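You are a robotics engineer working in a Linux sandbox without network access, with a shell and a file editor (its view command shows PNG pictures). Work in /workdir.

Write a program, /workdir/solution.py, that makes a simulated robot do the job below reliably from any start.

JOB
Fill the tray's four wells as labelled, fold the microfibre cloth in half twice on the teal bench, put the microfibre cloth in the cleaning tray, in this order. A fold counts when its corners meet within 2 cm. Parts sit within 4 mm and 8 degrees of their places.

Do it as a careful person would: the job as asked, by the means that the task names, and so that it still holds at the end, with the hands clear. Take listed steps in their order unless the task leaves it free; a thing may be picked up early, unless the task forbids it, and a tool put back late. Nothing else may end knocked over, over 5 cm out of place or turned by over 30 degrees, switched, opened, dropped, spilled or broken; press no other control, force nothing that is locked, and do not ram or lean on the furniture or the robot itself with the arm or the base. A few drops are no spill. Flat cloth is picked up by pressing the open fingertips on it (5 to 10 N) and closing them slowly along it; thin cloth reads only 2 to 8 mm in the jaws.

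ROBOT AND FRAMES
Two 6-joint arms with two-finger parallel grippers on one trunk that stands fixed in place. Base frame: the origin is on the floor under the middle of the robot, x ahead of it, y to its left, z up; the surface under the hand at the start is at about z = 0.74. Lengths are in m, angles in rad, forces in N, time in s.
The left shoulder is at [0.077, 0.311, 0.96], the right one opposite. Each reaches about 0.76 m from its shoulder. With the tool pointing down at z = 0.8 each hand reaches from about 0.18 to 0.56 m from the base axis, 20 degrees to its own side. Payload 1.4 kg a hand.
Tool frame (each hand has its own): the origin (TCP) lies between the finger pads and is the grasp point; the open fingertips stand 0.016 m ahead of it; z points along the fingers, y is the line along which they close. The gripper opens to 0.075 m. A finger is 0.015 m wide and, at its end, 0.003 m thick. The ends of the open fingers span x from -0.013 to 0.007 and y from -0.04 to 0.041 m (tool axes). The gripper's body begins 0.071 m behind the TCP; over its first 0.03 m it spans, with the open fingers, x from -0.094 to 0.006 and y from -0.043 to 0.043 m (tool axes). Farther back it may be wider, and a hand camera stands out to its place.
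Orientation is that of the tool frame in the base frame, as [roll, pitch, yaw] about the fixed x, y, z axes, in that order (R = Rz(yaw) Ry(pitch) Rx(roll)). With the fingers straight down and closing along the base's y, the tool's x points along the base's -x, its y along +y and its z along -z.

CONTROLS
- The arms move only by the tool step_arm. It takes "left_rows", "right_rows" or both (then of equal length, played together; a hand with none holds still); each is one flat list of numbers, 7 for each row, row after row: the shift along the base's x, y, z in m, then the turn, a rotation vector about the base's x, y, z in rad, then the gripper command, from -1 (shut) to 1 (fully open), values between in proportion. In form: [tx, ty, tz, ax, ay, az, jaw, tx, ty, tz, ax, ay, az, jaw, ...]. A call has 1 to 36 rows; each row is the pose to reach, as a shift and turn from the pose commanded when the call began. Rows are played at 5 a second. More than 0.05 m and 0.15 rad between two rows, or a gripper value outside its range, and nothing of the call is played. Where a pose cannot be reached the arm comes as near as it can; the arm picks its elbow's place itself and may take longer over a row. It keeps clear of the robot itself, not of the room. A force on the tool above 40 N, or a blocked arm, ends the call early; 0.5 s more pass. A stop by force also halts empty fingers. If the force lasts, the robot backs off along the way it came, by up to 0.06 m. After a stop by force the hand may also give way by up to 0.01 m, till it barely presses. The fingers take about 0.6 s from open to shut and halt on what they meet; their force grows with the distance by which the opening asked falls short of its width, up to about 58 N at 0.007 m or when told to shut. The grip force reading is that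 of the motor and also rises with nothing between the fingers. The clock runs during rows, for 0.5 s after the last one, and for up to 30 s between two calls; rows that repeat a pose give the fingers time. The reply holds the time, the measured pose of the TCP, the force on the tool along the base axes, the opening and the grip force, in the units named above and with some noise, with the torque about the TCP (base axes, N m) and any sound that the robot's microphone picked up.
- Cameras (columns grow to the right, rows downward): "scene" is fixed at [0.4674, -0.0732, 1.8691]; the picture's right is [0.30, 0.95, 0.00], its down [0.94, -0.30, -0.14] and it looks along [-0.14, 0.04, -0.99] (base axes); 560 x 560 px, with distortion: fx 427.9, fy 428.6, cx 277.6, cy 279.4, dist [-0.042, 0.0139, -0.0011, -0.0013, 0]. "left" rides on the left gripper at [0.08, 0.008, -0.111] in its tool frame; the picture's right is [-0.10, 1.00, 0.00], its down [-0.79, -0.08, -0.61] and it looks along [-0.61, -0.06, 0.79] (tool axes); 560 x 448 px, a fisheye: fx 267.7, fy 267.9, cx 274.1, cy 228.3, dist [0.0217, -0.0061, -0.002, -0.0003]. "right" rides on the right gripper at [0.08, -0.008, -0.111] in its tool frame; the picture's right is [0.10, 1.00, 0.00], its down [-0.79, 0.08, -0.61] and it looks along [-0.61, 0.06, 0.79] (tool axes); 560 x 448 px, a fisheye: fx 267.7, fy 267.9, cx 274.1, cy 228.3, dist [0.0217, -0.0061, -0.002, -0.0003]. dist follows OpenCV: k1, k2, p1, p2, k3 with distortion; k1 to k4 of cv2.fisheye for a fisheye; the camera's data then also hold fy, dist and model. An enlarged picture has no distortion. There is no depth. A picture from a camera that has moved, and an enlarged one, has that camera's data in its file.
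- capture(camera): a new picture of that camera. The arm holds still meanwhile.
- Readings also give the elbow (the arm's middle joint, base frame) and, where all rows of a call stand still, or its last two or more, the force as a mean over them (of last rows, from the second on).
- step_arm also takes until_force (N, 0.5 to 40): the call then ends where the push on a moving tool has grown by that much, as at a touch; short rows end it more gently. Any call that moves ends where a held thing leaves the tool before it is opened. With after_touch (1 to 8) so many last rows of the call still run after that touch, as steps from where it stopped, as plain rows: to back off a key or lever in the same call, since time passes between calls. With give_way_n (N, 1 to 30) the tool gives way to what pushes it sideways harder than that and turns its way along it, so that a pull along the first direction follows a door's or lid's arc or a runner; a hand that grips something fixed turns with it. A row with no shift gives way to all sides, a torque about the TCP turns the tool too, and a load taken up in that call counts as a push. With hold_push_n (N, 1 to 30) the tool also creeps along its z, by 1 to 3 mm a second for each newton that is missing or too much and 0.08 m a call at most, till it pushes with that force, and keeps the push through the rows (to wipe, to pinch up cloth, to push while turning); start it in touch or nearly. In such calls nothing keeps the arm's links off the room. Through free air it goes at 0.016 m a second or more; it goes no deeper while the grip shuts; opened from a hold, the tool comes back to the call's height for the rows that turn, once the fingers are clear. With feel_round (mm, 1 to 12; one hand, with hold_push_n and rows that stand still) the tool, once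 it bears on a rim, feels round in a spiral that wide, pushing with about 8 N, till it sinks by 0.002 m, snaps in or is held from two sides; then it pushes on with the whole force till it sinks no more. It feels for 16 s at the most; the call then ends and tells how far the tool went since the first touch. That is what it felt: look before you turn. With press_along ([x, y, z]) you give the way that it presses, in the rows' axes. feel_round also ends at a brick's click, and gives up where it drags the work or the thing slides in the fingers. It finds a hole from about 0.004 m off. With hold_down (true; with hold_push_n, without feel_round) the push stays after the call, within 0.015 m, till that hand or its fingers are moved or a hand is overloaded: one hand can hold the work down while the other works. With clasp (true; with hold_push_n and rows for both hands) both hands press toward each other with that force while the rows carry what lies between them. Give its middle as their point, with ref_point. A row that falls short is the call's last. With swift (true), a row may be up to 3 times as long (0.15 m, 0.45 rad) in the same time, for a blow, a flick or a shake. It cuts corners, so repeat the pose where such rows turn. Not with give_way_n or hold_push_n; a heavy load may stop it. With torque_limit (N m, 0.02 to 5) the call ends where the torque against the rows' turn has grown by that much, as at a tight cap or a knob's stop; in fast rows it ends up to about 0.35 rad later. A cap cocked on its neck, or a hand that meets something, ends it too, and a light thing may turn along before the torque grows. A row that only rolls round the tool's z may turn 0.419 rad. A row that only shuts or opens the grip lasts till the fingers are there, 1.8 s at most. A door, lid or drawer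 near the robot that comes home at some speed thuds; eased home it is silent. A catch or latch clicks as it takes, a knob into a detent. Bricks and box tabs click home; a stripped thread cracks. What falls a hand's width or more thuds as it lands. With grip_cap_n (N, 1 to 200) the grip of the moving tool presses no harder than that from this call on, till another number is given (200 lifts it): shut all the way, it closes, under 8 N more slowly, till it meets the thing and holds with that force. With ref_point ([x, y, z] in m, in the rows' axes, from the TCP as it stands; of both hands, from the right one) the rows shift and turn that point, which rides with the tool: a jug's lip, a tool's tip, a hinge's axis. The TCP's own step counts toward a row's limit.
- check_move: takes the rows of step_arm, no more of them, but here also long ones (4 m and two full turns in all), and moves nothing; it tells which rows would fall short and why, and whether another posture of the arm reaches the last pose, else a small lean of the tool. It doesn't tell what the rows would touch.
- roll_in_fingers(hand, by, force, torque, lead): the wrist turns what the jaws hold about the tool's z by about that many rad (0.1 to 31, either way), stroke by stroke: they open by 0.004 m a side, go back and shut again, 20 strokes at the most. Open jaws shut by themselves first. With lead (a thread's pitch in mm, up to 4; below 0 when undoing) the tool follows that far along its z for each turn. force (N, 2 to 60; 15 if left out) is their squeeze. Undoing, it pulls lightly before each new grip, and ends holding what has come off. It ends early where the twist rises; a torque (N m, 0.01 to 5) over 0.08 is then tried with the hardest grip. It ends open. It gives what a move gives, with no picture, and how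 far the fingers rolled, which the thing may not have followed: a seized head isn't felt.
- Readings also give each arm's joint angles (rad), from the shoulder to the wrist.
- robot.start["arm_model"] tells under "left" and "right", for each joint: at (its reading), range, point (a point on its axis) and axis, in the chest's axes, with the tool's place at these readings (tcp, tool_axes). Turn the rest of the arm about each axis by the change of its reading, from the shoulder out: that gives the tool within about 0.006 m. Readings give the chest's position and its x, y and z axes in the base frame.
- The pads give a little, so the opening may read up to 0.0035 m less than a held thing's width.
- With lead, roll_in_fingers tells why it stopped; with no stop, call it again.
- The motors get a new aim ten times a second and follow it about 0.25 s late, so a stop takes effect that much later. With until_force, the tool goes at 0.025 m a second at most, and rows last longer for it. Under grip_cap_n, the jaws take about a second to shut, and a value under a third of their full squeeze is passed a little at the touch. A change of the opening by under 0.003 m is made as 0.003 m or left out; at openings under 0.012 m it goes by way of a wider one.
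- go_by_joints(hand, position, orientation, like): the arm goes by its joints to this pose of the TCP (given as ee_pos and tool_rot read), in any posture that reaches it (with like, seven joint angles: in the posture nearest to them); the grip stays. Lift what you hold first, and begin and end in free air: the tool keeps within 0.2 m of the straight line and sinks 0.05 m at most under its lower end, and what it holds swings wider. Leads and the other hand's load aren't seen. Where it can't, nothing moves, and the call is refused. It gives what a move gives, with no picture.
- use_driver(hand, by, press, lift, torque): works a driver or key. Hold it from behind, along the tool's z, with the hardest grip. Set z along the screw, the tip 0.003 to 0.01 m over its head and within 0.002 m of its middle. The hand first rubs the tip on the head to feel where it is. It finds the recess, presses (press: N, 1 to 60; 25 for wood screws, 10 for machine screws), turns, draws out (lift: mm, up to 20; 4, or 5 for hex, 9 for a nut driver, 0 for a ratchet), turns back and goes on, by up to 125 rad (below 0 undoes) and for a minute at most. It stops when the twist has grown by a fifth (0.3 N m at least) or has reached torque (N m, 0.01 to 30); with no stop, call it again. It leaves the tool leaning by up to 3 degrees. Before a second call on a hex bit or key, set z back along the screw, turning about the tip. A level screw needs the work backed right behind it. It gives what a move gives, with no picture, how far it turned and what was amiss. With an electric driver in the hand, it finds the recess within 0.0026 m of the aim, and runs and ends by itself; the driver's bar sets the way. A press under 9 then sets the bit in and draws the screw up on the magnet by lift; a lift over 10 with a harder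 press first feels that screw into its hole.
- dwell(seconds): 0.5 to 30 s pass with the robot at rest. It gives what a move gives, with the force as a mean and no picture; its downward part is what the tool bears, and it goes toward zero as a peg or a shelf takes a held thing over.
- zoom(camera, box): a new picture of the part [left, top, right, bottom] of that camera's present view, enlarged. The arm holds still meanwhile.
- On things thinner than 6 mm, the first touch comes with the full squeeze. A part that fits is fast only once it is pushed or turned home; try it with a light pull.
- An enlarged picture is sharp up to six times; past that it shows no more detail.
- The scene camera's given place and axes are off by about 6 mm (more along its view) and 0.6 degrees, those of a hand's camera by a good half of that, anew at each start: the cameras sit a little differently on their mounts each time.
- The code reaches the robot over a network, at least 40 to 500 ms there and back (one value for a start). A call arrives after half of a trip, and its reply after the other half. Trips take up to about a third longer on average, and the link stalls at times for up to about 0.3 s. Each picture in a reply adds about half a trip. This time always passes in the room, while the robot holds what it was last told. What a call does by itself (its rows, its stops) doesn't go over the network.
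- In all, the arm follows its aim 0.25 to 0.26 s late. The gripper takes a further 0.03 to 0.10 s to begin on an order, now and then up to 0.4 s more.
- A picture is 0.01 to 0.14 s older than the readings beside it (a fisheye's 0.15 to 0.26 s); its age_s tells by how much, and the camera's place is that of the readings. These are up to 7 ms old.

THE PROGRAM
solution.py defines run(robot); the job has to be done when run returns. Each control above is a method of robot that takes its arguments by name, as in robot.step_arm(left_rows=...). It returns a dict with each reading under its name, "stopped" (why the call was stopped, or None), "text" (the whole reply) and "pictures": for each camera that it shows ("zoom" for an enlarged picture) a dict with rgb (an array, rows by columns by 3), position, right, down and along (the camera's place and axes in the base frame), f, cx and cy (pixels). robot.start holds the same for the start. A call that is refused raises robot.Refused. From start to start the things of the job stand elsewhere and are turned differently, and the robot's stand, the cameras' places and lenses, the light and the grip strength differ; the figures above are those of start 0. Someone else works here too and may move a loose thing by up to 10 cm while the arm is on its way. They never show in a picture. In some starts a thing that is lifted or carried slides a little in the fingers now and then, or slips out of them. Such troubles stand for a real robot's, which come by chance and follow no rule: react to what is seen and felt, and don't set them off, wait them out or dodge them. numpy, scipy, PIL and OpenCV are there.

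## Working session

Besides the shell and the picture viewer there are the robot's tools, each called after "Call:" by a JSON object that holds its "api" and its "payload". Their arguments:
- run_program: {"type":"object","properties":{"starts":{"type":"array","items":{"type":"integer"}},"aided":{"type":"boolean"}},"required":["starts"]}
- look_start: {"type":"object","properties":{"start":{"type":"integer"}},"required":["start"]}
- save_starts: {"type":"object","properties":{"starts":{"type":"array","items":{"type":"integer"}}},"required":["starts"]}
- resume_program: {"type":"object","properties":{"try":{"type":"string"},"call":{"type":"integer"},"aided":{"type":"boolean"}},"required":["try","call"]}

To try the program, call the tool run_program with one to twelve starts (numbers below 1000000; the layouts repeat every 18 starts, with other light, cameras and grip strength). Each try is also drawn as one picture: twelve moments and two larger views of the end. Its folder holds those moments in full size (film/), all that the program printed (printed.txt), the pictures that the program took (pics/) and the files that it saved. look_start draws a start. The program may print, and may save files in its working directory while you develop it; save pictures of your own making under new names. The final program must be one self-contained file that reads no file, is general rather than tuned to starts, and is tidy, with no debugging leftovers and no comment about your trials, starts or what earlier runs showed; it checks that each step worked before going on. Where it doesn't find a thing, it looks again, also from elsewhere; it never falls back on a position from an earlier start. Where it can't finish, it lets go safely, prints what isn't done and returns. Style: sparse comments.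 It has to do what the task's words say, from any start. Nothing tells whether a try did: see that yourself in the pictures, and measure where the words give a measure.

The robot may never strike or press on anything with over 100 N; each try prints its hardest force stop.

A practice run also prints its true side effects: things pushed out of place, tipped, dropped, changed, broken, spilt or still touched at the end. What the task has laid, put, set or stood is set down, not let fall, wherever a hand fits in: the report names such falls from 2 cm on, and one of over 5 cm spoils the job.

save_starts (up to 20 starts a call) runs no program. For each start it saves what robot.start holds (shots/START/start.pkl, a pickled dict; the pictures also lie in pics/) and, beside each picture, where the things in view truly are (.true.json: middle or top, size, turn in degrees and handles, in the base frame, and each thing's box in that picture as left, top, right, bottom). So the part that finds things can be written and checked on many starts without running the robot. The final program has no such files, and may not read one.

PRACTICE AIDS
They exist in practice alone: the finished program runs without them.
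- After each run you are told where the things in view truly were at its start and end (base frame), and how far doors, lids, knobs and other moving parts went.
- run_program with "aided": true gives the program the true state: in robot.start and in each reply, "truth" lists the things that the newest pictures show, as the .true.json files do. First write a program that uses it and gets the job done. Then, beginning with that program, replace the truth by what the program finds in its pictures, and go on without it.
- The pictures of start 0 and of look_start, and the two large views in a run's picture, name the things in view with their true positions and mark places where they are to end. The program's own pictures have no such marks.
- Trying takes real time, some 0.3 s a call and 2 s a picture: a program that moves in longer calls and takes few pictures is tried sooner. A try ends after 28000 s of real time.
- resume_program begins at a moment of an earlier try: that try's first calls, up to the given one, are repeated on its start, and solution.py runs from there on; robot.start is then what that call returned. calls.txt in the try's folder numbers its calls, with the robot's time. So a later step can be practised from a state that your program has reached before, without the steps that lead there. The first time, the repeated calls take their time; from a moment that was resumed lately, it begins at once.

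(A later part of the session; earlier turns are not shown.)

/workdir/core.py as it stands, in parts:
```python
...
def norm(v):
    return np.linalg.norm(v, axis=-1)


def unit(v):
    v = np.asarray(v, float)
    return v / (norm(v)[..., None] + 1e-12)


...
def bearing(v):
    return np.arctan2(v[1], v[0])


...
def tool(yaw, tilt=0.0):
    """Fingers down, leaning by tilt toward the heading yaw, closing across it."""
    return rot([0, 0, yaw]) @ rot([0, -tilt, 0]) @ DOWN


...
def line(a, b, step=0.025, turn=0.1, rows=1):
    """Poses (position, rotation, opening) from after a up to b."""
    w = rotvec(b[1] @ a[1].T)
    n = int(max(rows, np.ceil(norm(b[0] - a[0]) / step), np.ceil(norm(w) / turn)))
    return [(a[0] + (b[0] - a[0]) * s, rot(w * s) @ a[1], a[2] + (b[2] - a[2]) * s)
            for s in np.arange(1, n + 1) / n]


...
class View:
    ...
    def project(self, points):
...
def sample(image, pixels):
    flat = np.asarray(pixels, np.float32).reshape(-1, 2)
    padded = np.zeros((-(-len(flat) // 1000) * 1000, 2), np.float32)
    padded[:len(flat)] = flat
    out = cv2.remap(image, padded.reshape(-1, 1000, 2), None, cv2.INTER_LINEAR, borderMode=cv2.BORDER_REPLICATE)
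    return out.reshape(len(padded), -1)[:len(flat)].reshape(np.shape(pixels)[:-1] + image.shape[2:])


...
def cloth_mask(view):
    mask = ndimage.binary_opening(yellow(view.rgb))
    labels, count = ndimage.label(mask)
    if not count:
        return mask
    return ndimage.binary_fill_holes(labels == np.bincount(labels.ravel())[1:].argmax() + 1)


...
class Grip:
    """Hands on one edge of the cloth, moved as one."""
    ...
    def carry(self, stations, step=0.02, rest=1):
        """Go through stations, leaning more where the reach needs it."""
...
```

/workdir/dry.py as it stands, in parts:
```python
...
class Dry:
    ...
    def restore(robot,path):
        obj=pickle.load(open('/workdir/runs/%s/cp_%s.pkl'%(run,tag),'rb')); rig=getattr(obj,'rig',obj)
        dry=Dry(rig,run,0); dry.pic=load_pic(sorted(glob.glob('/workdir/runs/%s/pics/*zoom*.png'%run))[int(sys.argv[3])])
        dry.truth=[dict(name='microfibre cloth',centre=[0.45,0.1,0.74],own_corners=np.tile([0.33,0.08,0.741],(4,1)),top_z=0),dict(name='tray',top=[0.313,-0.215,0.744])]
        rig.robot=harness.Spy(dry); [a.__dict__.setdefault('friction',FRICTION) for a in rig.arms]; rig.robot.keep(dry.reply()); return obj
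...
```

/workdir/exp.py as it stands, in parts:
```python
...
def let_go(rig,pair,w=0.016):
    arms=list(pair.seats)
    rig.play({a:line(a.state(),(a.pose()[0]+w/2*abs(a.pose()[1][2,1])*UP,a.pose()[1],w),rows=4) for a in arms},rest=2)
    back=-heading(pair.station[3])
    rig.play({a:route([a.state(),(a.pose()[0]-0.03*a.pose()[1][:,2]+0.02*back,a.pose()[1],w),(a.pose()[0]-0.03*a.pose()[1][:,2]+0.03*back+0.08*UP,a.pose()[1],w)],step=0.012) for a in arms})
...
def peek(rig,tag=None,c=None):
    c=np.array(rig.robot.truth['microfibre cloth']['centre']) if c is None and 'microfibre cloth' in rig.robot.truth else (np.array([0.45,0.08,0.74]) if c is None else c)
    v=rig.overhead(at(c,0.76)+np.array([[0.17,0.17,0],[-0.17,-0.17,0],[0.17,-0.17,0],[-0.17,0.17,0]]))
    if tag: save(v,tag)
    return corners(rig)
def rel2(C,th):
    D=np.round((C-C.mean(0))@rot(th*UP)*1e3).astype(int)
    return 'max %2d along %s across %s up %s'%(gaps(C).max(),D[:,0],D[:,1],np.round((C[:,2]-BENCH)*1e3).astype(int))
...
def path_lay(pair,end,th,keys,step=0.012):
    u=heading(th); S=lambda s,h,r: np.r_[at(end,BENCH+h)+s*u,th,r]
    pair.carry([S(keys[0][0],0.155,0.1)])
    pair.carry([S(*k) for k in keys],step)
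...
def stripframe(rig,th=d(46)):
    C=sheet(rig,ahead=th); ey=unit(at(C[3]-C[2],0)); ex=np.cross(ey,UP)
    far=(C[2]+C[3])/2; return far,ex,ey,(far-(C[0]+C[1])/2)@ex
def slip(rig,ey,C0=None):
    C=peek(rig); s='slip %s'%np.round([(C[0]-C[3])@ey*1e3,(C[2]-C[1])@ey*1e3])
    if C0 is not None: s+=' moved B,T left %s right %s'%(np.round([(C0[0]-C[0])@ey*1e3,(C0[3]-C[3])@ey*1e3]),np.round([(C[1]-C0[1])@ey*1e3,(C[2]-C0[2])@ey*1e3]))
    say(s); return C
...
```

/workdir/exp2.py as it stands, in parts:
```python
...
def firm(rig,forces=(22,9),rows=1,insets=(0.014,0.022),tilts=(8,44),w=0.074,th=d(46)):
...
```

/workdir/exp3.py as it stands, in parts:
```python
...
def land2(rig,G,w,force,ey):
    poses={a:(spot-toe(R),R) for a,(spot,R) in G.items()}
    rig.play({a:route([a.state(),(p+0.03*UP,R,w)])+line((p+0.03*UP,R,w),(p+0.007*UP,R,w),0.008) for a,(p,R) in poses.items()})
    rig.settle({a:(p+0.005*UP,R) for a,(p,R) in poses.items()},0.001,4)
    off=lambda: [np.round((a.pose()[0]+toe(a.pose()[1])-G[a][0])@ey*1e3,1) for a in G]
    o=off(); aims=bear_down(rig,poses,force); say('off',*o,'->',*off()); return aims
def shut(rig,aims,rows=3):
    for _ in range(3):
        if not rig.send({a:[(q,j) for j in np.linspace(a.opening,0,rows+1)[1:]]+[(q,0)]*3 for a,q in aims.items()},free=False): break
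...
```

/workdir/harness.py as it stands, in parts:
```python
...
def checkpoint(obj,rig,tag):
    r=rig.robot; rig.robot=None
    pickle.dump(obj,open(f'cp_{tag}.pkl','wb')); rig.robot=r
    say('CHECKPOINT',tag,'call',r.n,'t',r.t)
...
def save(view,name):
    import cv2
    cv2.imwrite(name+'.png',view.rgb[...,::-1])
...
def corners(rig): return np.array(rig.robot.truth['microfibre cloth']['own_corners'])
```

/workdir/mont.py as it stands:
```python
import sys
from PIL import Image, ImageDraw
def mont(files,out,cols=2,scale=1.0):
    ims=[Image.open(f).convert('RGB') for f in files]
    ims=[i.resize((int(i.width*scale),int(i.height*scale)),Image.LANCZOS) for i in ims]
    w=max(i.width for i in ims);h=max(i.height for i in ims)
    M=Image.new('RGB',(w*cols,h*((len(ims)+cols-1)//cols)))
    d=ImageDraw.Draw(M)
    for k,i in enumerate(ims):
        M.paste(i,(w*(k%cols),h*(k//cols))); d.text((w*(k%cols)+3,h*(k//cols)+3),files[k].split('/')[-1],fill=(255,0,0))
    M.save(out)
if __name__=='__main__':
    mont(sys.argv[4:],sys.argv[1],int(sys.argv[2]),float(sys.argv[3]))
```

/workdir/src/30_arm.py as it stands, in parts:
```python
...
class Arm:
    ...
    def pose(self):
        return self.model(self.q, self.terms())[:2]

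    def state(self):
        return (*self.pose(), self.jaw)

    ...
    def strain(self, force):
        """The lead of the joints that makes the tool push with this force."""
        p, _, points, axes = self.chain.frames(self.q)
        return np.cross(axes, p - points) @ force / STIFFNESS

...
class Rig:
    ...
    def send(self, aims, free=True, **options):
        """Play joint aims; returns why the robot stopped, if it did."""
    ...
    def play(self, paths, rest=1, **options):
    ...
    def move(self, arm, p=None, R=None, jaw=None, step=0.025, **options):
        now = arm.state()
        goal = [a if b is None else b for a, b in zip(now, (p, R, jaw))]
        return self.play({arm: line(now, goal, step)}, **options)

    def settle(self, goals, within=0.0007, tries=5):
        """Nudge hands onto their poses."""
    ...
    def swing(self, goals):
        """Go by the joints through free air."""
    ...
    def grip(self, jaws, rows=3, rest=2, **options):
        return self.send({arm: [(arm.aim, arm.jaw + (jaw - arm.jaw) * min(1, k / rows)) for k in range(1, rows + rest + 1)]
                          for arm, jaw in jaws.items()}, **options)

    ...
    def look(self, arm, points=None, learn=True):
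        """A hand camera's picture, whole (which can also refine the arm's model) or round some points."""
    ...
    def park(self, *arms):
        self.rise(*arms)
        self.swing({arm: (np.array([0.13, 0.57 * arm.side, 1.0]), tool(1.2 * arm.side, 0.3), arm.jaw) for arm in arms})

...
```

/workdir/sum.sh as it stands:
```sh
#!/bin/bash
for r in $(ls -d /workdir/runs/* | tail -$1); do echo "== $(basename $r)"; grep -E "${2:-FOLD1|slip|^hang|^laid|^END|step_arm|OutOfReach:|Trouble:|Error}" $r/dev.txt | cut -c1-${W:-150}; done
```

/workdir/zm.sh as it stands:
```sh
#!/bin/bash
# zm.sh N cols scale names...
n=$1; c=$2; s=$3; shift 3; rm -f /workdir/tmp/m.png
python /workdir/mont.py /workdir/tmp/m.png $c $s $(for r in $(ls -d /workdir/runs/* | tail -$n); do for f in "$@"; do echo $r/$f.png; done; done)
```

```bash
cd /workdir; cat > exp4.py <<'E'
from exp3 import *
def pyramid(rig,h=0.05,w=0.074,f=10,insets=(0.016,0.02),tilts=(26,36),rows=5,th=np.pi/2):
    L,Rr=rig.arms; far,ex,ey,width=stripframe(rig,th); ah=bearing(ex)-np.pi/2; say('PARAM',h,w,f,'ah %.0f width %.0f'%(np.degrees(ah),width*1e3))
    spots=[at(far-insets[0]*ex,BENCH+2*LAYER),at(far-(width-insets[1])*ex,BENCH+2*LAYER)]
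    G={a:(p,tool(ah-a.side*np.pi/2,d(t))) for a,p,t in zip(rig.arms,spots,tilts)}
    rig.swing({a:(at(g[0],0.83)+(0.06 if a.side>0 else -0.02)*ex,g[1],w) for a,g in G.items()}); C0=corners(rig)
    Z=lambda t: save(rig.look(L,at(far,0.755)+np.array([0.06*ey,-0.06*ey]),learn=False),'z'+t)
    shut(rig,land2(rig,{Rr:G[Rr]},0.074,9,ey),6); slip(rig,ey,C0); Z('0')
    P,R=Rr.pose(); rig.play({Rr:line(Rr.state(),(P+h*UP,R,0.0),0.01)}); C=slip(rig,ey,C0); Z('1'); say('across',np.round((C-C0)@ex*1e3))
    back=width-insets[1]; back-=np.sqrt(back**2-h**2)
    G[L]=(G[L][0]-back*ex,G[L][1])
    shut(rig,land2(rig,{L:G[L]},w,f,ey),rows); say('open',*[np.round(a.opening*1e3,1) for a in G]); slip(rig,ey,C0); Z('2')
    PL,RL=L.pose(); rig.play({L:line(L.state(),(PL+h*UP+back*ex,RL,0.0),0.01)})
    pair=Grip(rig,list(G),ah); checkpoint(pair,rig,'g2'); finish5(pair)
def finish5(pair):
    rig=pair.rig; m=pair.station; pair.carry([np.r_[m[:2],BENCH+0.15,m[3],0]],0.015); say('hang',rel2(peek(rig,'u'),m[3]),'open',*[np.round(a.opening*1e3,1) for a in rig.arms]); eye(rig,rig.left,'z3',0.0,0.035)
    path_lay(pair,np.array([0.365,0.06,0]),0,[(0.195,0.135,0.1),(0.15,0.112,0.28),(0,0.012,0.8)])
    let_go(rig,pair,0.036); rig.park(*rig.arms); say('END',rel2(peek(rig,'e'),0)); checkpoint(rig,rig,'f2')
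E
cat > solution.py <<'E'
import sys; sys.path.insert(0,'/workdir')
from exp4 import *
@guarded
def run(robot):
    rig=restore(robot,'110_start136/cp_t.pkl'); pyramid(rig)
E
```

```text
(no output)
```

Call:
{"api": "resume_program", "payload": {"try": "110_start136", "call": 70, "aided": true}}

```text
start 136: the program ran to its end; ended at 207 s after 34 calls; force stops 0; side effects: none; picture: runs/115_start136/film.png
truly, at the start (base frame, m): air blower middle [0.205, 0.399, 0.792], turned -126.0 degrees; screen cleaner middle [0.426, 0.351, 0.794], turned -79.0 degrees; dust brush middle [0.328, 0.337, 0.781], turned 8.0 degrees; swab tube middle [0.248, 0.232, 0.779], turned -112.0 degrees; microfibre cloth middle [0.441, 0.057, 0.742], its own corners [[0.249, 0.17, 0.741], [0.324, -0.133, 0.741], [0.633, -0.053, 0.741], [0.557, 0.242, 0.741]], 99% lying open; teal bench top [0.498, -0.275, 0.74], turned -90.0 degrees; tray top [0.313, -0.265, 0.744], turned -90.0 degrees; cleaning tray middle [0.35, -0.265, 0.754], turned -90.0 degrees
truly, at the end (base frame, m): air blower middle [0.205, 0.399, 0.792], turned -126.0 degrees; screen cleaner middle [0.426, 0.351, 0.794], turned -79.0 degrees; dust brush middle [0.328, 0.337, 0.781], turned 8.0 degrees; swab tube middle [0.248, 0.232, 0.779], turned -112.0 degrees; microfibre cloth middle [0.424, 0.099, 0.746], its own corners [[0.499, 0.178, 0.741], [0.485, 0.188, 0.741], [0.466, 0.197, 0.741], [0.462, 0.157, 0.741]], 28% lying open; teal bench top [0.498, -0.275, 0.74], turned -90.0 degrees; tray top [0.313, -0.265, 0.744], turned -90.0 degrees; bridge bar middle [0.214, -0.665, 0.745], turned -90.0 degrees; white phone middle [0.283, -0.54, 0.745], turned -90.0 degrees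; thumb nut middle [0.27, -0.665, 0.747], turned 0.0 degrees; thumb nut middle [0.328, -0.665, 0.747], turned 0.0 degrees; pressure plate middle [0.283, -0.79, 0.748], turned -90.0 degrees; green pad middle [0.423, -0.5, 0.744], turned 0.0 degrees
```

```bash
cd /workdir; W=170 ./sum.sh 1 "."; ./zm.sh 1 3 0.6 z0 z1 z2 z3 u e
```

```text
== 115_start136
PARAM 0.05 0.074 10 ah -29 width 142
off -0.7 -> 2.8
slip [5. 4.] moved B,T left [1. 7.] right [6. 8.]
slip [4. 4.] moved B,T left [ 9. 14.] right [22. 25.]
across [-14. -21. -26. -29.]
off 0.2 -> 1.1
   [20 step_arm t=175.3] ['stopped in row 4 (left hand): the held thing left the tool; the commanded pose is now the measured one']
open 4.3 2.7
slip [15. 16.] moved B,T left [42. 57.] right [48. 61.]
CHECKPOINT g2 call 24 t 180.6
hang max 38 along [ -5   3  17 -14] across [ 0 -1  9 -8] up [20 33 50 41] open 3.9 2.7
END max 43 along [ 21   7 -12 -16] across [ -2   8  17 -23] up [1 1 1 1]
CHECKPOINT f2 call 34 t 207.3
```

View /workdir/tmp/m.png

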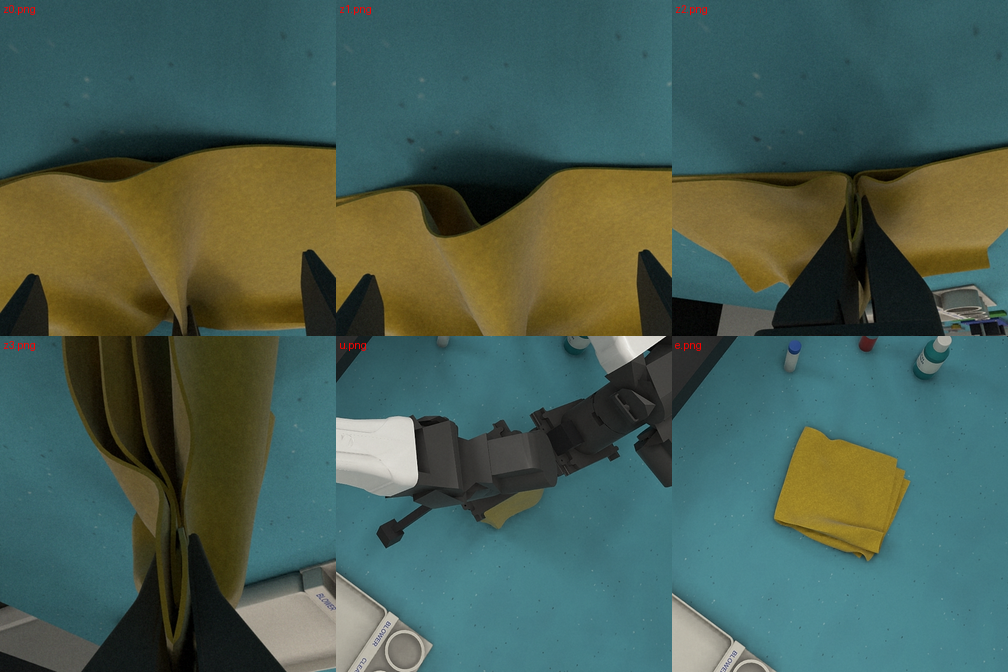

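```bash
cd /workdir; cat >> exp4.py <<'E'
def arch2(rig,h=0.07,w=0.041,f=20,insets=(0.014,0.012),tilts=(26,36),th=np.pi/2,wr=0.041,fr=16,hover=0.002,pull=1.0):
    L,Rr=rig.arms; far,ex,ey,width=stripframe(rig,th); ah=bearing(ex)-np.pi/2; say('PARAM',h,w,f,'ah %.0f width %.0f'%(np.degrees(ah),width*1e3))
    spots=[at(far-insets[0]*ex,BENCH+2*LAYER),at(far-(width-insets[1])*ex,BENCH+2*LAYER)]
    G={a:(p,tool(ah-a.side*np.pi/2,d(t))) for a,p,t in zip(rig.arms,spots,tilts)}; W={L:w,Rr:wr}
    rig.swing({a:(at(g[0],0.83)+0.03*a.side*ex,g[1],W[a]) for a,g in G.items()}); C0=corners(rig)
    Z=lambda t: save(rig.look(L,at(far,0.755)+np.array([0.05*ey,-0.05*ey]),learn=False),'z'+t)
    aims=land2(rig,G,w,8,ey); firm={L:aims[L]+L.strain(-(f-8)*UP),Rr:aims[Rr]+Rr.strain(-(fr-8)*UP)}
    rig.send({a:[(q,W[a])]*3 for a,q in firm.items()},free=False); shut(rig,firm,3); say('open',*[np.round(a.opening*1e3,1) for a in G]); slip(rig,ey,C0); Z('0')
    PL,RL=L.pose(); P,R=Rr.pose()
    rig.play({L:line(L.state(),(PL+0.004*UP,RL,0.0),rows=2),Rr:line(Rr.state(),(P+0.004*UP,R,0.0),rows=2)}); rig.grip({L:0.07},3,1); rig.move(L,PL+0.012*UP)
    rig.play({Rr:line(Rr.state(),(P+h*UP,R,0.0),0.01)}); C=slip(rig,ey,C0); Z('1'); say('across',np.round((C-C0)@ex*1e3))
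    back=width-insets[1]; back=pull*(back-np.sqrt(back**2-h**2))
    goal=G[L][0]-back*ex-toe(RL)+hover*UP; rig.move(L,goal+0.004*UP,RL); rig.settle({L:(goal,RL)},0.001,3); Z('2')
    for _ in range(3):
        if not rig.grip({L:0},6,3,free=False): break
    say('open',*[np.round(a.opening*1e3,1) for a in G]); slip(rig,ey,C0); Z('3')
    rig.play({L:line(L.state(),(goal+(h-0.015)*UP+back*ex,RL,0.0),0.01)})
    pair=Grip(rig,list(G),ah); checkpoint(pair,rig,'g2'); finish5(pair)
def finish5(pair):
    rig=pair.rig; m=pair.station; pair.carry([np.r_[m[:2],BENCH+0.15,m[3],0]],0.015); say('hang',rel2(peek(rig,'u'),m[3]),'open',*[np.round(a.opening*1e3,1) for a in rig.arms]); eye(rig,rig.left,'z4',0.0,0.035)
    path_lay(pair,np.array([0.365,0.06,0]),0,[(0.195,0.135,0.1),(0.15,0.112,0.28),(0,0.012,0.8)])
    let_go(rig,pair,0.036); rig.park(*rig.arms); say('END',rel2(peek(rig,'e'),0)); checkpoint(rig,rig,'f2')
E
sed -i 's/pyramid(rig)/arch2(rig)/' solution.py
```

```text
(no output)
```

Call:
{"api": "resume_program", "payload": {"try": "110_start136", "call": 70, "aided": true}}

```text
start 136: the program ran to its end; ended at 223 s after 38 calls; force stops 0; side effects: none; picture: runs/116_start136/film.png
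truly, at the start (base frame, m): air blower middle [0.205, 0.399, 0.792], turned -126.0 degrees; screen cleaner middle [0.426, 0.351, 0.794], turned -79.0 degrees; dust brush middle [0.328, 0.337, 0.781], turned 8.0 degrees; swab tube middle [0.248, 0.232, 0.779], turned -112.0 degrees; microfibre cloth middle [0.441, 0.057, 0.742], its own corners [[0.249, 0.17, 0.741], [0.324, -0.133, 0.741], [0.633, -0.053, 0.741], [0.557, 0.242, 0.741]], 99% lying open; teal bench top [0.498, -0.275, 0.74], turned -90.0 degrees; tray top [0.313, -0.265, 0.744], turned -90.0 degrees; cleaning tray middle [0.35, -0.265, 0.754], turned -90.0 degrees
truly, at the end (base frame, m): air blower middle [0.205, 0.399, 0.792], turned -126.0 degrees; screen cleaner middle [0.426, 0.351, 0.794], turned -79.0 degrees; dust brush middle [0.328, 0.337, 0.781], turned 8.0 degrees; swab tube middle [0.248, 0.232, 0.779], turned -112.0 degrees; microfibre cloth middle [0.445, 0.099, 0.752], its own corners [[0.389, 0.212, 0.746], [0.613, 0.052, 0.742], [0.465, 0.205, 0.741], [0.417, 0.193, 0.748]], 32% lying open; teal bench top [0.498, -0.275, 0.74], turned -90.0 degrees; tray top [0.313, -0.265, 0.744], turned -90.0 degrees; bridge bar middle [0.214, -0.665, 0.745], turned -90.0 degrees; white phone middle [0.283, -0.54, 0.745], turned -90.0 degrees; thumb nut middle [0.27, -0.665, 0.747], turned 0.0 degrees; thumb nut middle [0.328, -0.665, 0.747], turned 0.0 degrees; pressure plate middle [0.283, -0.79, 0.748], turned -90.0 degrees; green pad middle [0.423, -0.5, 0.744], turned 0.0 degrees
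```

```bash
cd /workdir; W=170 ./sum.sh 1 "."; ./zm.sh 1 3 0.6 z0 z1 z2 z3 z4 e
```

```text
== 116_start136
PARAM 0.07 0.041 20 ah -29 width 142
off -0.8 -0.2 -> 3.2 2.7
open 5.1 0.0
slip [ 2. 20.] moved B,T left [14. 17.] right [20. 37.]
   [17 step_arm t=175.9] ['stopped in row 5 (right hand): the held thing left the tool; the commanded pose is now the measured one']
slip [15. 20.] moved B,T left [24. 40.] right [16. 34.]
across [21. 13. 27. 27.]
open 2.7 0.0
slip [62. 20.] moved B,T left [33. 96.] right [11. 29.]
CHECKPOINT g2 call 28 t 196.6
hang max 275 along [-128  146   -3  -16] across [  5 -20  -5  20] up [ 1  1 27 75] open 2.7 0.0
END max 275 along [-82 142  -6 -54] across [  47 -113   40   28] up [6 2 1 8]
CHECKPOINT f2 call 38 t 222.8
```

View /workdir/tmp/m.png

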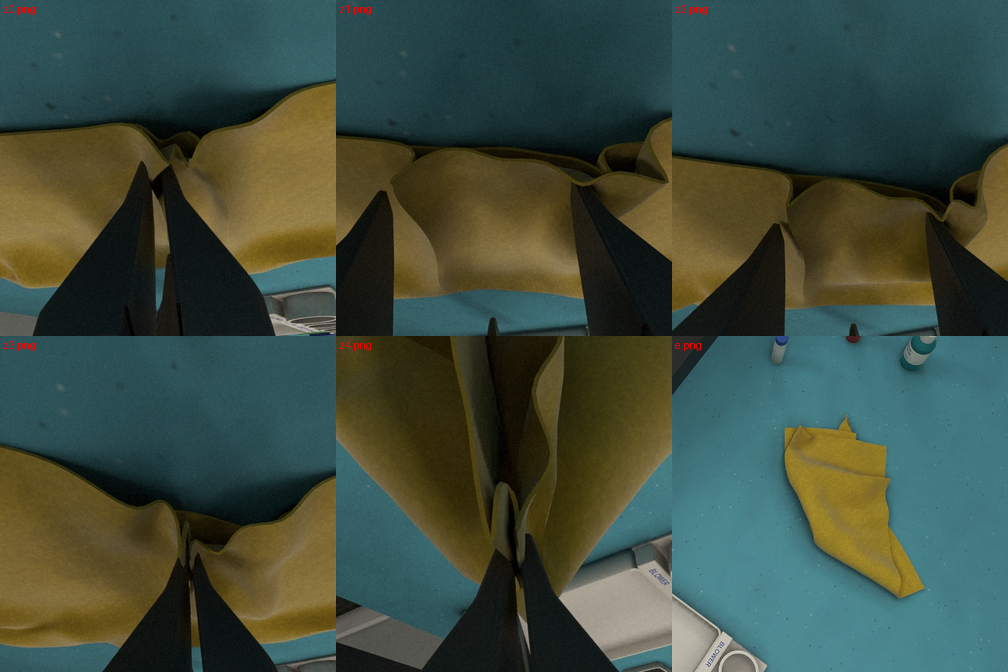

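```bash
cd /workdir; cat >> exp4.py <<'E'
def arch3(rig,h=0.08,insets=(0.012,0.02),tilts=(26,36),th=np.pi/2,hover=0.003,pull=1.0,low=0.0):
    L,Rr=rig.arms; far,ex,ey,width=stripframe(rig,th); ah=bearing(ex)-np.pi/2; w=0.074; say('PARAM',h,'ah %.0f width %.0f'%(np.degrees(ah),width*1e3))
    spots=[at(far-insets[0]*ex,BENCH+2*LAYER),at(far-(width-insets[1])*ex,BENCH+2*LAYER)]
    G={a:(p,tool(ah-a.side*np.pi/2,d(t))) for a,p,t in zip(rig.arms,spots,tilts)}
    rig.swing({a:(at(g[0],0.83)+(0.04 if a.side>0 else -0.02)*ex,g[1],w) for a,g in G.items()}); C0=corners(rig)
    Z=lambda t: save(rig.look(L,at(far-0.02*ex,0.755)+np.array([0.05*ey,-0.05*ey]),learn=False),'z'+t)
    shut(rig,land2(rig,{Rr:G[Rr]},0.074,9,ey),6); slip(rig,ey,C0); P,R=Rr.pose(); checkpoint((rig),rig,'o')
    rig.play({Rr:line(Rr.state(),(P+h*UP,R,0.0),0.01)}); C=slip(rig,ey,C0); Z('0'); say('across',np.round((C-C0)@ex*1e3))
    if low: h=low; rig.play({Rr:line(Rr.state(),(P+h*UP,R,0.0),0.01)}); C=slip(rig,ey,C0); say('across',np.round((C-C0)@ex*1e3))
    Z('1'); back=width-insets[1]; back=pull*(back-np.sqrt(back**2-h**2)); RL=G[L][1]
    goal=G[L][0]-back*ex-toe(RL)+hover*UP; rig.move(L,goal+0.03*UP+0.02*ex,RL); rig.move(L,goal+0.004*UP,RL); rig.settle({L:(goal,RL)},0.001,3); Z('2')
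    for _ in range(3):
        if not rig.grip({L:0},8,3,free=False): break
    say('open',*[np.round(a.opening*1e3,1) for a in G]); slip(rig,ey,C0); Z('3')
    rig.play({L:line(L.state(),(goal+(h+0.01)*UP+back*ex,RL,0.0),0.01)})
    pair=Grip(rig,list(G),ah); checkpoint(pair,rig,'g2'); finish5(pair)
E
sed -i 's/arch2(rig)/arch3(rig)/' solution.py
```

```text
(no output)
```

Call:
{"api": "resume_program", "payload": {"try": "110_start136", "call": 70, "aided": true}}

```text
start 136: the program ran to its end; ended at 206 s after 33 calls; force stops 0; side effects: none; picture: runs/117_start136/film.png
truly, at the start (base frame, m): air blower middle [0.205, 0.399, 0.792], turned -126.0 degrees; screen cleaner middle [0.426, 0.351, 0.794], turned -79.0 degrees; dust brush middle [0.328, 0.337, 0.781], turned 8.0 degrees; swab tube middle [0.248, 0.232, 0.779], turned -112.0 degrees; microfibre cloth middle [0.441, 0.057, 0.742], its own corners [[0.249, 0.17, 0.741], [0.324, -0.133, 0.741], [0.633, -0.053, 0.741], [0.557, 0.242, 0.741]], 99% lying open; teal bench top [0.498, -0.275, 0.74], turned -90.0 degrees; tray top [0.313, -0.265, 0.744], turned -90.0 degrees; cleaning tray middle [0.35, -0.265, 0.754], turned -90.0 degrees
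truly, at the end (base frame, m): air blower middle [0.205, 0.399, 0.792], turned -126.0 degrees; screen cleaner middle [0.426, 0.351, 0.794], turned -79.0 degrees; dust brush middle [0.328, 0.337, 0.781], turned 8.0 degrees; swab tube middle [0.248, 0.232, 0.779], turned -112.0 degrees; microfibre cloth middle [0.396, 0.076, 0.753], its own corners [[0.464, 0.132, 0.741], [0.471, 0.134, 0.743], [0.46, 0.152, 0.743], [0.432, 0.12, 0.741]], 22% lying open; teal bench top [0.498, -0.275, 0.74], turned -90.0 degrees; tray top [0.313, -0.265, 0.744], turned -90.0 degrees; bridge bar middle [0.214, -0.665, 0.745], turned -90.0 degrees; white phone middle [0.283, -0.54, 0.745], turned -90.0 degrees; thumb nut middle [0.27, -0.665, 0.747], turned 0.0 degrees; thumb nut middle [0.328, -0.665, 0.747], turned 0.0 degrees; pressure plate middle [0.283, -0.79, 0.748], turned -90.0 degrees; green pad middle [0.423, -0.5, 0.744], turned 0.0 degrees
```

```bash
cd /workdir; W=170 ./sum.sh 1 "."; ./zm.sh 1 3 0.6 z0 z2 z3 z4 u e
```

```text
== 117_start136
PARAM 0.08 ah -29 width 142
off -0.6 -> 0.5
slip [0. 3.] moved B,T left [2. 3.] right [5. 6.]
CHECKPOINT o call 11 t 163.2
slip [2. 4.] moved B,T left [22. 24.] right [35. 37.]
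across [-28. -26. -30. -34.]
open 3.5 2.7
slip [ 2. 17.] moved B,T left [64. 66.] right [67. 81.]
CHECKPOINT g2 call 23 t 180.1
hang max 36 along [ -1  -1  14 -13] across [  5  -4  11 -13] up [51 47 63 58] open 3.5 2.7
END max 43 along [  7  14   3 -25] across [ -3  -1  17 -15] up [1 3 3 1]
CHECKPOINT f2 call 33 t 206.0
```

View /workdir/tmp/m.png

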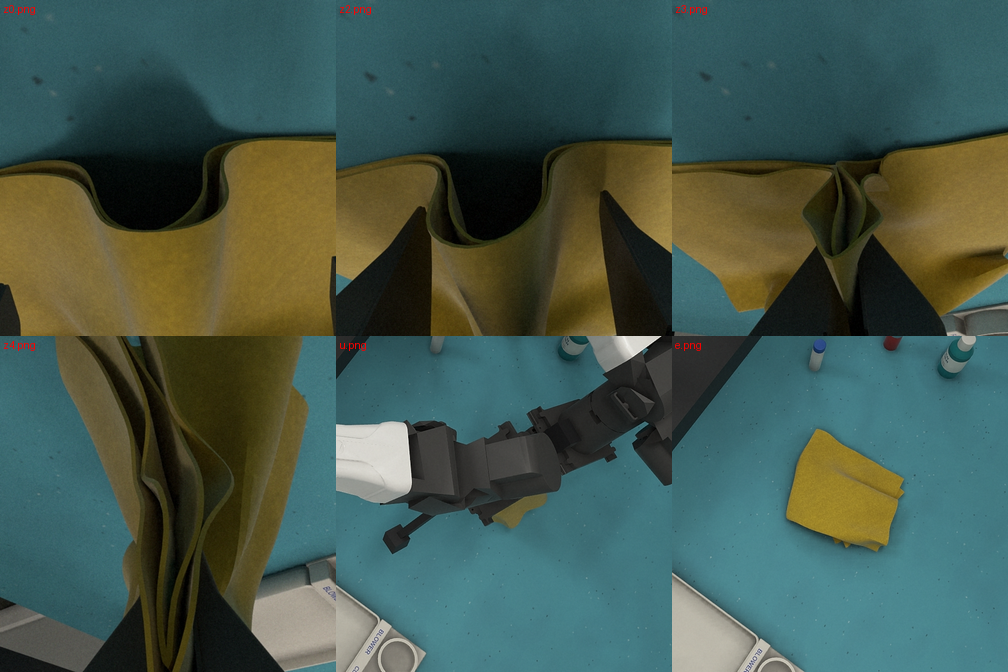

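```bash
cd /workdir; cat >> exp4.py <<'E'
def see_arch(rig,arm,far,ex,tag=None):
    ey=np.cross(UP,ex); v=rig.look(arm,at(far-0.015*ex,0.76)+np.array([0.06*ey,-0.06*ey]),learn=False)
    if tag: save(v,tag)
    grey=v.rgb.astype(np.float32).mean(2); mask=cloth_mask(v); mask&=grey>0.35*np.median(grey[mask])
    s,z=np.arange(-0.06,0.06,0.0005),np.arange(-0.03,0.09,0.0005)
    grid=at(far,BENCH)+s[None,:,None]*ey+z[:,None,None]*UP
    seen=sample(mask.astype(np.float32),v.project(grid))>0.5
    prof=z[seen.argmax(0)]; prof=ndimage.median_filter(prof,5); k=prof.argmax(); base=np.percentile(prof,15)
    lab=ndimage.label(prof>base+0.6*(prof[k]-base))[0]; top=s[lab==lab[k]]
    say('arch centre %.1f width %.1f top %.1f base %.1f'%(top.mean()*1e3,np.ptp(top)*1e3,prof[k]*1e3,base*1e3))
    return top.mean(),prof[k],base
def arch4(rig,h=0.08,low=0.012,inset=0.012,tilt=26,hover=0.012,w=0.066):
    L,Rr=rig.arms; far,ex,ey,width=rig.strip; ah=bearing(ex)-np.pi/2; C0=rig.C0; P,R=Rr.pose(); say('PARAM',h,low,hover)
    Z=lambda t: save(rig.look(L,at(far-0.01*ex,0.76)+np.array([0.05*ey,-0.05*ey]),learn=False),'z'+t)
    rig.play({Rr:line(Rr.state(),(P+h*UP,R,0.0),0.01)}); slip(rig,ey,C0); Z('0')
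    rig.play({Rr:line(Rr.state(),(P+low*UP,R,0.0),0.01)}); C=slip(rig,ey,C0); say('across',np.round((C-C0)@ex*1e3),'mid %.1f'%((C.mean(0)-far)@ey*1e3))
    s,top,base=see_arch(rig,L,far,ex,'z1'); RL=tool(ah-np.pi/2,d(tilt))
    goal=at(far-inset*ex+s*ey,BENCH+2*LAYER+hover)-toe(RL); rig.move(L,goal+0.045*UP+0.02*ex,RL,w); rig.move(L,goal+0.004*UP,RL,step=0.012); rig.settle({L:(goal,RL)},0.001,3); Z('2')
    for _ in range(3):
        if not rig.grip({L:0},8,3,free=False): break
    say('open',*[np.round(a.opening*1e3,1) for a in rig.arms]); slip(rig,ey,C0); Z('3')
    pair=Grip(rig,list(rig.arms),ah); checkpoint(pair,rig,'g2'); finish5(pair)
def grip_O(rig,inset=0.02,tilts=(26,36),th=np.pi/2):
    L,Rr=rig.arms; far,ex,ey,width=rig.strip=stripframe(rig,th); ah=bearing(ex)-np.pi/2; w=0.074; say('ah %.0f width %.0f'%(np.degrees(ah),width*1e3))
    spots=[at(far-0.012*ex,BENCH+2*LAYER),at(far-(width-inset)*ex,BENCH+2*LAYER)]
    G={a:(p,tool(ah-a.side*np.pi/2,d(t))) for a,p,t in zip(rig.arms,spots,tilts)}
    rig.swing({a:(at(g[0],0.83)+(0.04 if a.side>0 else -0.02)*ex,g[1],w) for a,g in G.items()}); rig.C0=corners(rig)
    shut(rig,land2(rig,{Rr:G[Rr]},0.074,9,ey),6); slip(rig,ey,rig.C0); checkpoint(rig,rig,'o')
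E
sed -i 's/arch3(rig)/grip_O(rig); arch4(rig)/' solution.py
```

```text
(no output)
```

Call:
{"api": "resume_program", "payload": {"try": "110_start136", "call": 70, "aided": true}}

```text
start 136: the program ran to its end; ended at 207 s after 36 calls; force stops 0; side effects: none; picture: runs/118_start136/film.png
truly, at the start (base frame, m): air blower middle [0.205, 0.399, 0.792], turned -126.0 degrees; screen cleaner middle [0.426, 0.351, 0.794], turned -79.0 degrees; dust brush middle [0.328, 0.337, 0.781], turned 8.0 degrees; swab tube middle [0.248, 0.232, 0.779], turned -112.0 degrees; microfibre cloth middle [0.441, 0.057, 0.742], its own corners [[0.249, 0.17, 0.741], [0.324, -0.133, 0.741], [0.633, -0.053, 0.741], [0.557, 0.242, 0.741]], 99% lying open; teal bench top [0.498, -0.275, 0.74], turned -90.0 degrees; tray top [0.313, -0.265, 0.744], turned -90.0 degrees; cleaning tray middle [0.35, -0.265, 0.754], turned -90.0 degrees
truly, at the end (base frame, m): air blower middle [0.205, 0.399, 0.792], turned -126.0 degrees; screen cleaner middle [0.426, 0.351, 0.794], turned -79.0 degrees; dust brush middle [0.328, 0.337, 0.781], turned 8.0 degrees; swab tube middle [0.248, 0.232, 0.779], turned -112.0 degrees; microfibre cloth middle [0.455, 0.026, 0.753], its own corners [[0.552, -0.011, 0.741], [0.551, 0.038, 0.752], [0.547, 0.076, 0.741], [0.53, 0.048, 0.741]], 26% lying open; teal bench top [0.498, -0.275, 0.74], turned -90.0 degrees; tray top [0.313, -0.265, 0.744], turned -90.0 degrees; bridge bar middle [0.214, -0.665, 0.745], turned -90.0 degrees; white phone middle [0.283, -0.54, 0.745], turned -90.0 degrees; thumb nut middle [0.27, -0.665, 0.747], turned 0.0 degrees; thumb nut middle [0.328, -0.665, 0.747], turned 0.0 degrees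; pressure plate middle [0.283, -0.79, 0.748], turned -90.0 degrees; green pad middle [0.423, -0.5, 0.744], turned 0.0 degrees
```

```bash
cd /workdir; W=170 ./sum.sh 1 "."; ./zm.sh 1 3 0.6 z0 z1 z2 z3 z4 e
```

```text
== 118_start136
ah -29 width 142
off -0.5 -> 3.5
slip [-1.  2.] moved B,T left [5. 4.] right [6. 6.]
CHECKPOINT o call 11 t 162.6
PARAM 0.08 0.012 0.012
slip [-2.  2.] moved B,T left [15. 14.] right [23. 23.]
slip [-1.  1.] moved B,T left [13. 12.] right [21. 19.]
across [-77. -48. -50. -78.] mid 4.9
arch centre 54.3 width 10.5 top 33.0 base 12.5
open 0.0 3.9
slip [-1.  1.] moved B,T left [13. 12.] right [21. 19.]
CHECKPOINT g2 call 26 t 179.2
hang max 142 along [-69  70  69 -70] across [-10   9  10  -9] up [1 1 2 3] open 0.0 3.9
END max 87 along [  7   6   2 -15] across [-49   0  38  10] up [ 1 12  1  1]
CHECKPOINT f2 call 36 t 206.7
```

View /workdir/tmp/m.png

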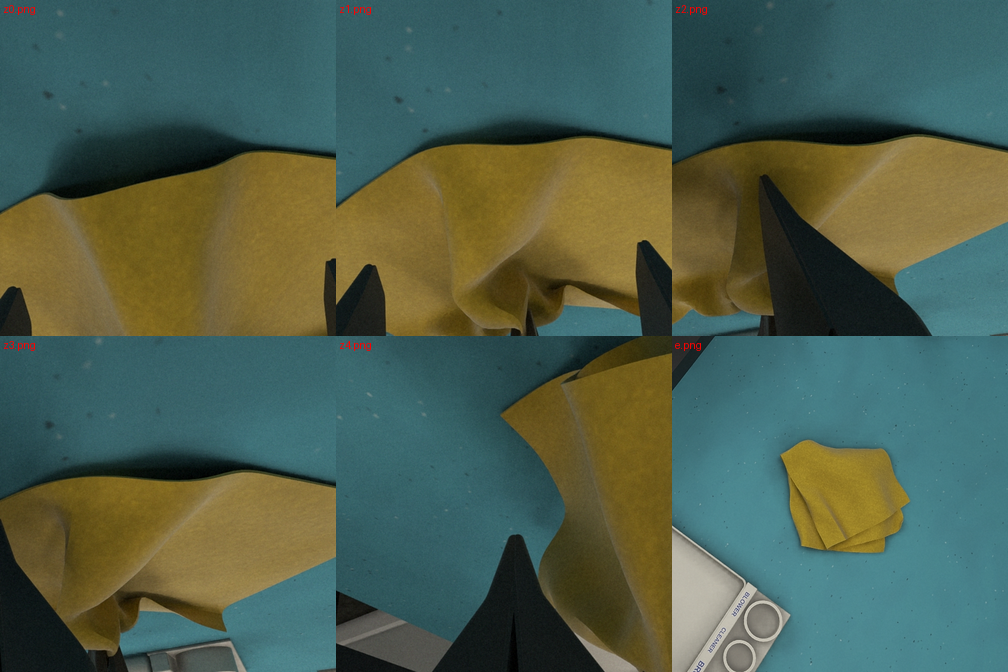

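```bash
cd /workdir; cat >> exp4.py <<'E'
def edge_at(rig,arm,far,ex,tag=None):
    ey=np.cross(UP,ex); v=rig.look(arm,at(far-0.015*ex,0.75)+np.array([0.065*ey,-0.065*ey]),learn=False)
    if tag: save(v,tag)
    grey=v.rgb.astype(np.float32).mean(2); mask=cloth_mask(v); mask&=grey>0.35*np.median(grey[mask])
    s,a=np.arange(-0.06,0.0601,0.001),np.arange(0.03,-0.09,-0.0005)
    grid=at(far,BENCH+0.003)+s[None,:,None]*ey+a[:,None,None]*ex
    return s,a[(sample(mask.astype(np.float32),v.project(grid))>0.5).argmax(0)]
def arch5(rig,h=0.05,inset=0.012,tilt=26,hover=0.010,w=0.074,gap=0.038,f=9,cycles=1):
    L,Rr=rig.arms; far,ex,ey,width=rig.strip; ah=bearing(ex)-np.pi/2; C0=rig.C0; P,R=Rr.pose(); say('PARAM',h,gap,hover,cycles)
    Z=lambda t: save(rig.look(L,at(far-0.01*ex,0.76)+np.array([0.05*ey,-0.05*ey]),learn=False),'z'+t)
    rig.play({Rr:line(Rr.state(),(P+h*UP,R,0.0),0.01)}); C=slip(rig,ey,C0); say('across',np.round((C-C0)@ex*1e3))
    s,a=edge_at(rig,L,far,ex,'z0'); s0=0
    for _ in range(3):
        a0=np.interp([s0-0.038,s0+0.038],s,a); p=far+s0*ey+a0.mean()*ex; s0+=(norm((C[3]-p)[:2])-norm((C[2]-p)[:2]))/2
    say('s0 %.1f'%(s0*1e3),a0*1e3); RL=tool(ah-np.pi/2,d(tilt)); spot=at(far+s0*ey+(a0.mean()-inset)*ex,BENCH+2*LAYER)
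    for k in range(cycles):
        q=land2(rig,{L:(spot,RL)},w,f,ey)[L]
        rig.send({L:[(q,j) for j in np.linspace(w,gap,4)[1:]]+[(q,gap)]*2},free=False); slip(rig,ey,C0); Z('1')
        PL=L.pose()[0]; rig.play({L:line(L.state(),(PL+hover*UP,RL,gap),rows=3)},rest=2); say('lifted',np.round((L.pose()[0]-PL)*1e3,1)); Z('2')
    for _ in range(3):
        if not rig.grip({L:0},4,3,free=False): break
    say('open',*[np.round(a.opening*1e3,1) for a in rig.arms]); slip(rig,ey,C0); Z('3')
    PL=L.pose()[0]; PR=Rr.pose()[0]; apart=norm(PL-PR); say('apart %.0f'%(apart*1e3))
    rig.play({L:line(L.state(),(at(PR+unit(at(PL-PR,0))*(width-inset-0.02),PR[2]),RL,0.0),0.01)})
    pair=Grip(rig,list(rig.arms),ah); checkpoint(pair,rig,'g2'); finish5(pair)
E
sed -i "s/rig=restore.*/rig=restore(robot,'118_start136\/cp_o.pkl'); arch5(rig)/" solution.py
```

```text
(no output)
```

Call:
{"api": "resume_program", "payload": {"try": "118_start136", "call": 81, "aided": true}}

```text
start 136: the program ran to its end; ended at 209 s after 26 calls; force stops 0; side effects: none; picture: runs/119_start136/film.png
truly, at the start (base frame, m): air blower middle [0.205, 0.399, 0.792], turned -126.0 degrees; screen cleaner middle [0.426, 0.351, 0.794], turned -79.0 degrees; dust brush middle [0.328, 0.337, 0.781], turned 8.0 degrees; swab tube middle [0.248, 0.232, 0.779], turned -112.0 degrees; microfibre cloth middle [0.441, 0.057, 0.742], its own corners [[0.249, 0.17, 0.741], [0.324, -0.133, 0.741], [0.633, -0.053, 0.741], [0.557, 0.242, 0.741]], 99% lying open; teal bench top [0.498, -0.275, 0.74], turned -90.0 degrees; tray top [0.313, -0.265, 0.744], turned -90.0 degrees; cleaning tray middle [0.35, -0.265, 0.754], turned -90.0 degrees
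truly, at the end (base frame, m): air blower middle [0.205, 0.399, 0.792], turned -126.0 degrees; screen cleaner middle [0.426, 0.351, 0.794], turned -79.0 degrees; dust brush middle [0.328, 0.337, 0.781], turned 8.0 degrees; swab tube middle [0.248, 0.232, 0.779], turned -112.0 degrees; microfibre cloth middle [0.417, 0.057, 0.746], its own corners [[0.51, 0.09, 0.742], [0.504, 0.121, 0.741], [0.498, 0.137, 0.741], [0.479, 0.136, 0.741]], 28% lying open; teal bench top [0.498, -0.275, 0.74], turned -90.0 degrees; tray top [0.313, -0.265, 0.744], turned -90.0 degrees; bridge bar middle [0.214, -0.665, 0.745], turned -90.0 degrees; white phone middle [0.283, -0.54, 0.745], turned -90.0 degrees; thumb nut middle [0.27, -0.665, 0.747], turned 0.0 degrees; thumb nut middle [0.328, -0.665, 0.747], turned 0.0 degrees; pressure plate middle [0.283, -0.79, 0.748], turned -90.0 degrees; green pad middle [0.423, -0.5, 0.744], turned 0.0 degrees
```

```bash
cd /workdir; W=170 ./sum.sh 1 "."; ./zm.sh 1 3 0.6 z0 z1 z2 z3 z4 e
```

```text
== 119_start136
PARAM 0.05 0.038 0.01 1
slip [-1.  2.] moved B,T left [7. 6.] right [13. 13.]
across [-57. -32. -35. -57.]
s0 7.6 [ -8.1958 -12.    ]
off 0.3 -> -1.5
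slip [1. 3.] moved B,T left [21. 23.] right [25. 26.]
lifted [-0.7  0.4  4.2]
open 3.5 4.3
slip [11.  1.] moved B,T left [21. 32.] right [34. 33.]
apart 115
CHECKPOINT g2 call 16 t 181.8
hang max 45 along [-4 -4 17 -9] across [-23   7  13   3] up [ 3  9 20 25] open 3.5 4.3
END max 55 along [ 12   6   0 -19] across [-31   0  16  15] up [2 1 1 1]
CHECKPOINT f2 call 26 t 208.3
```

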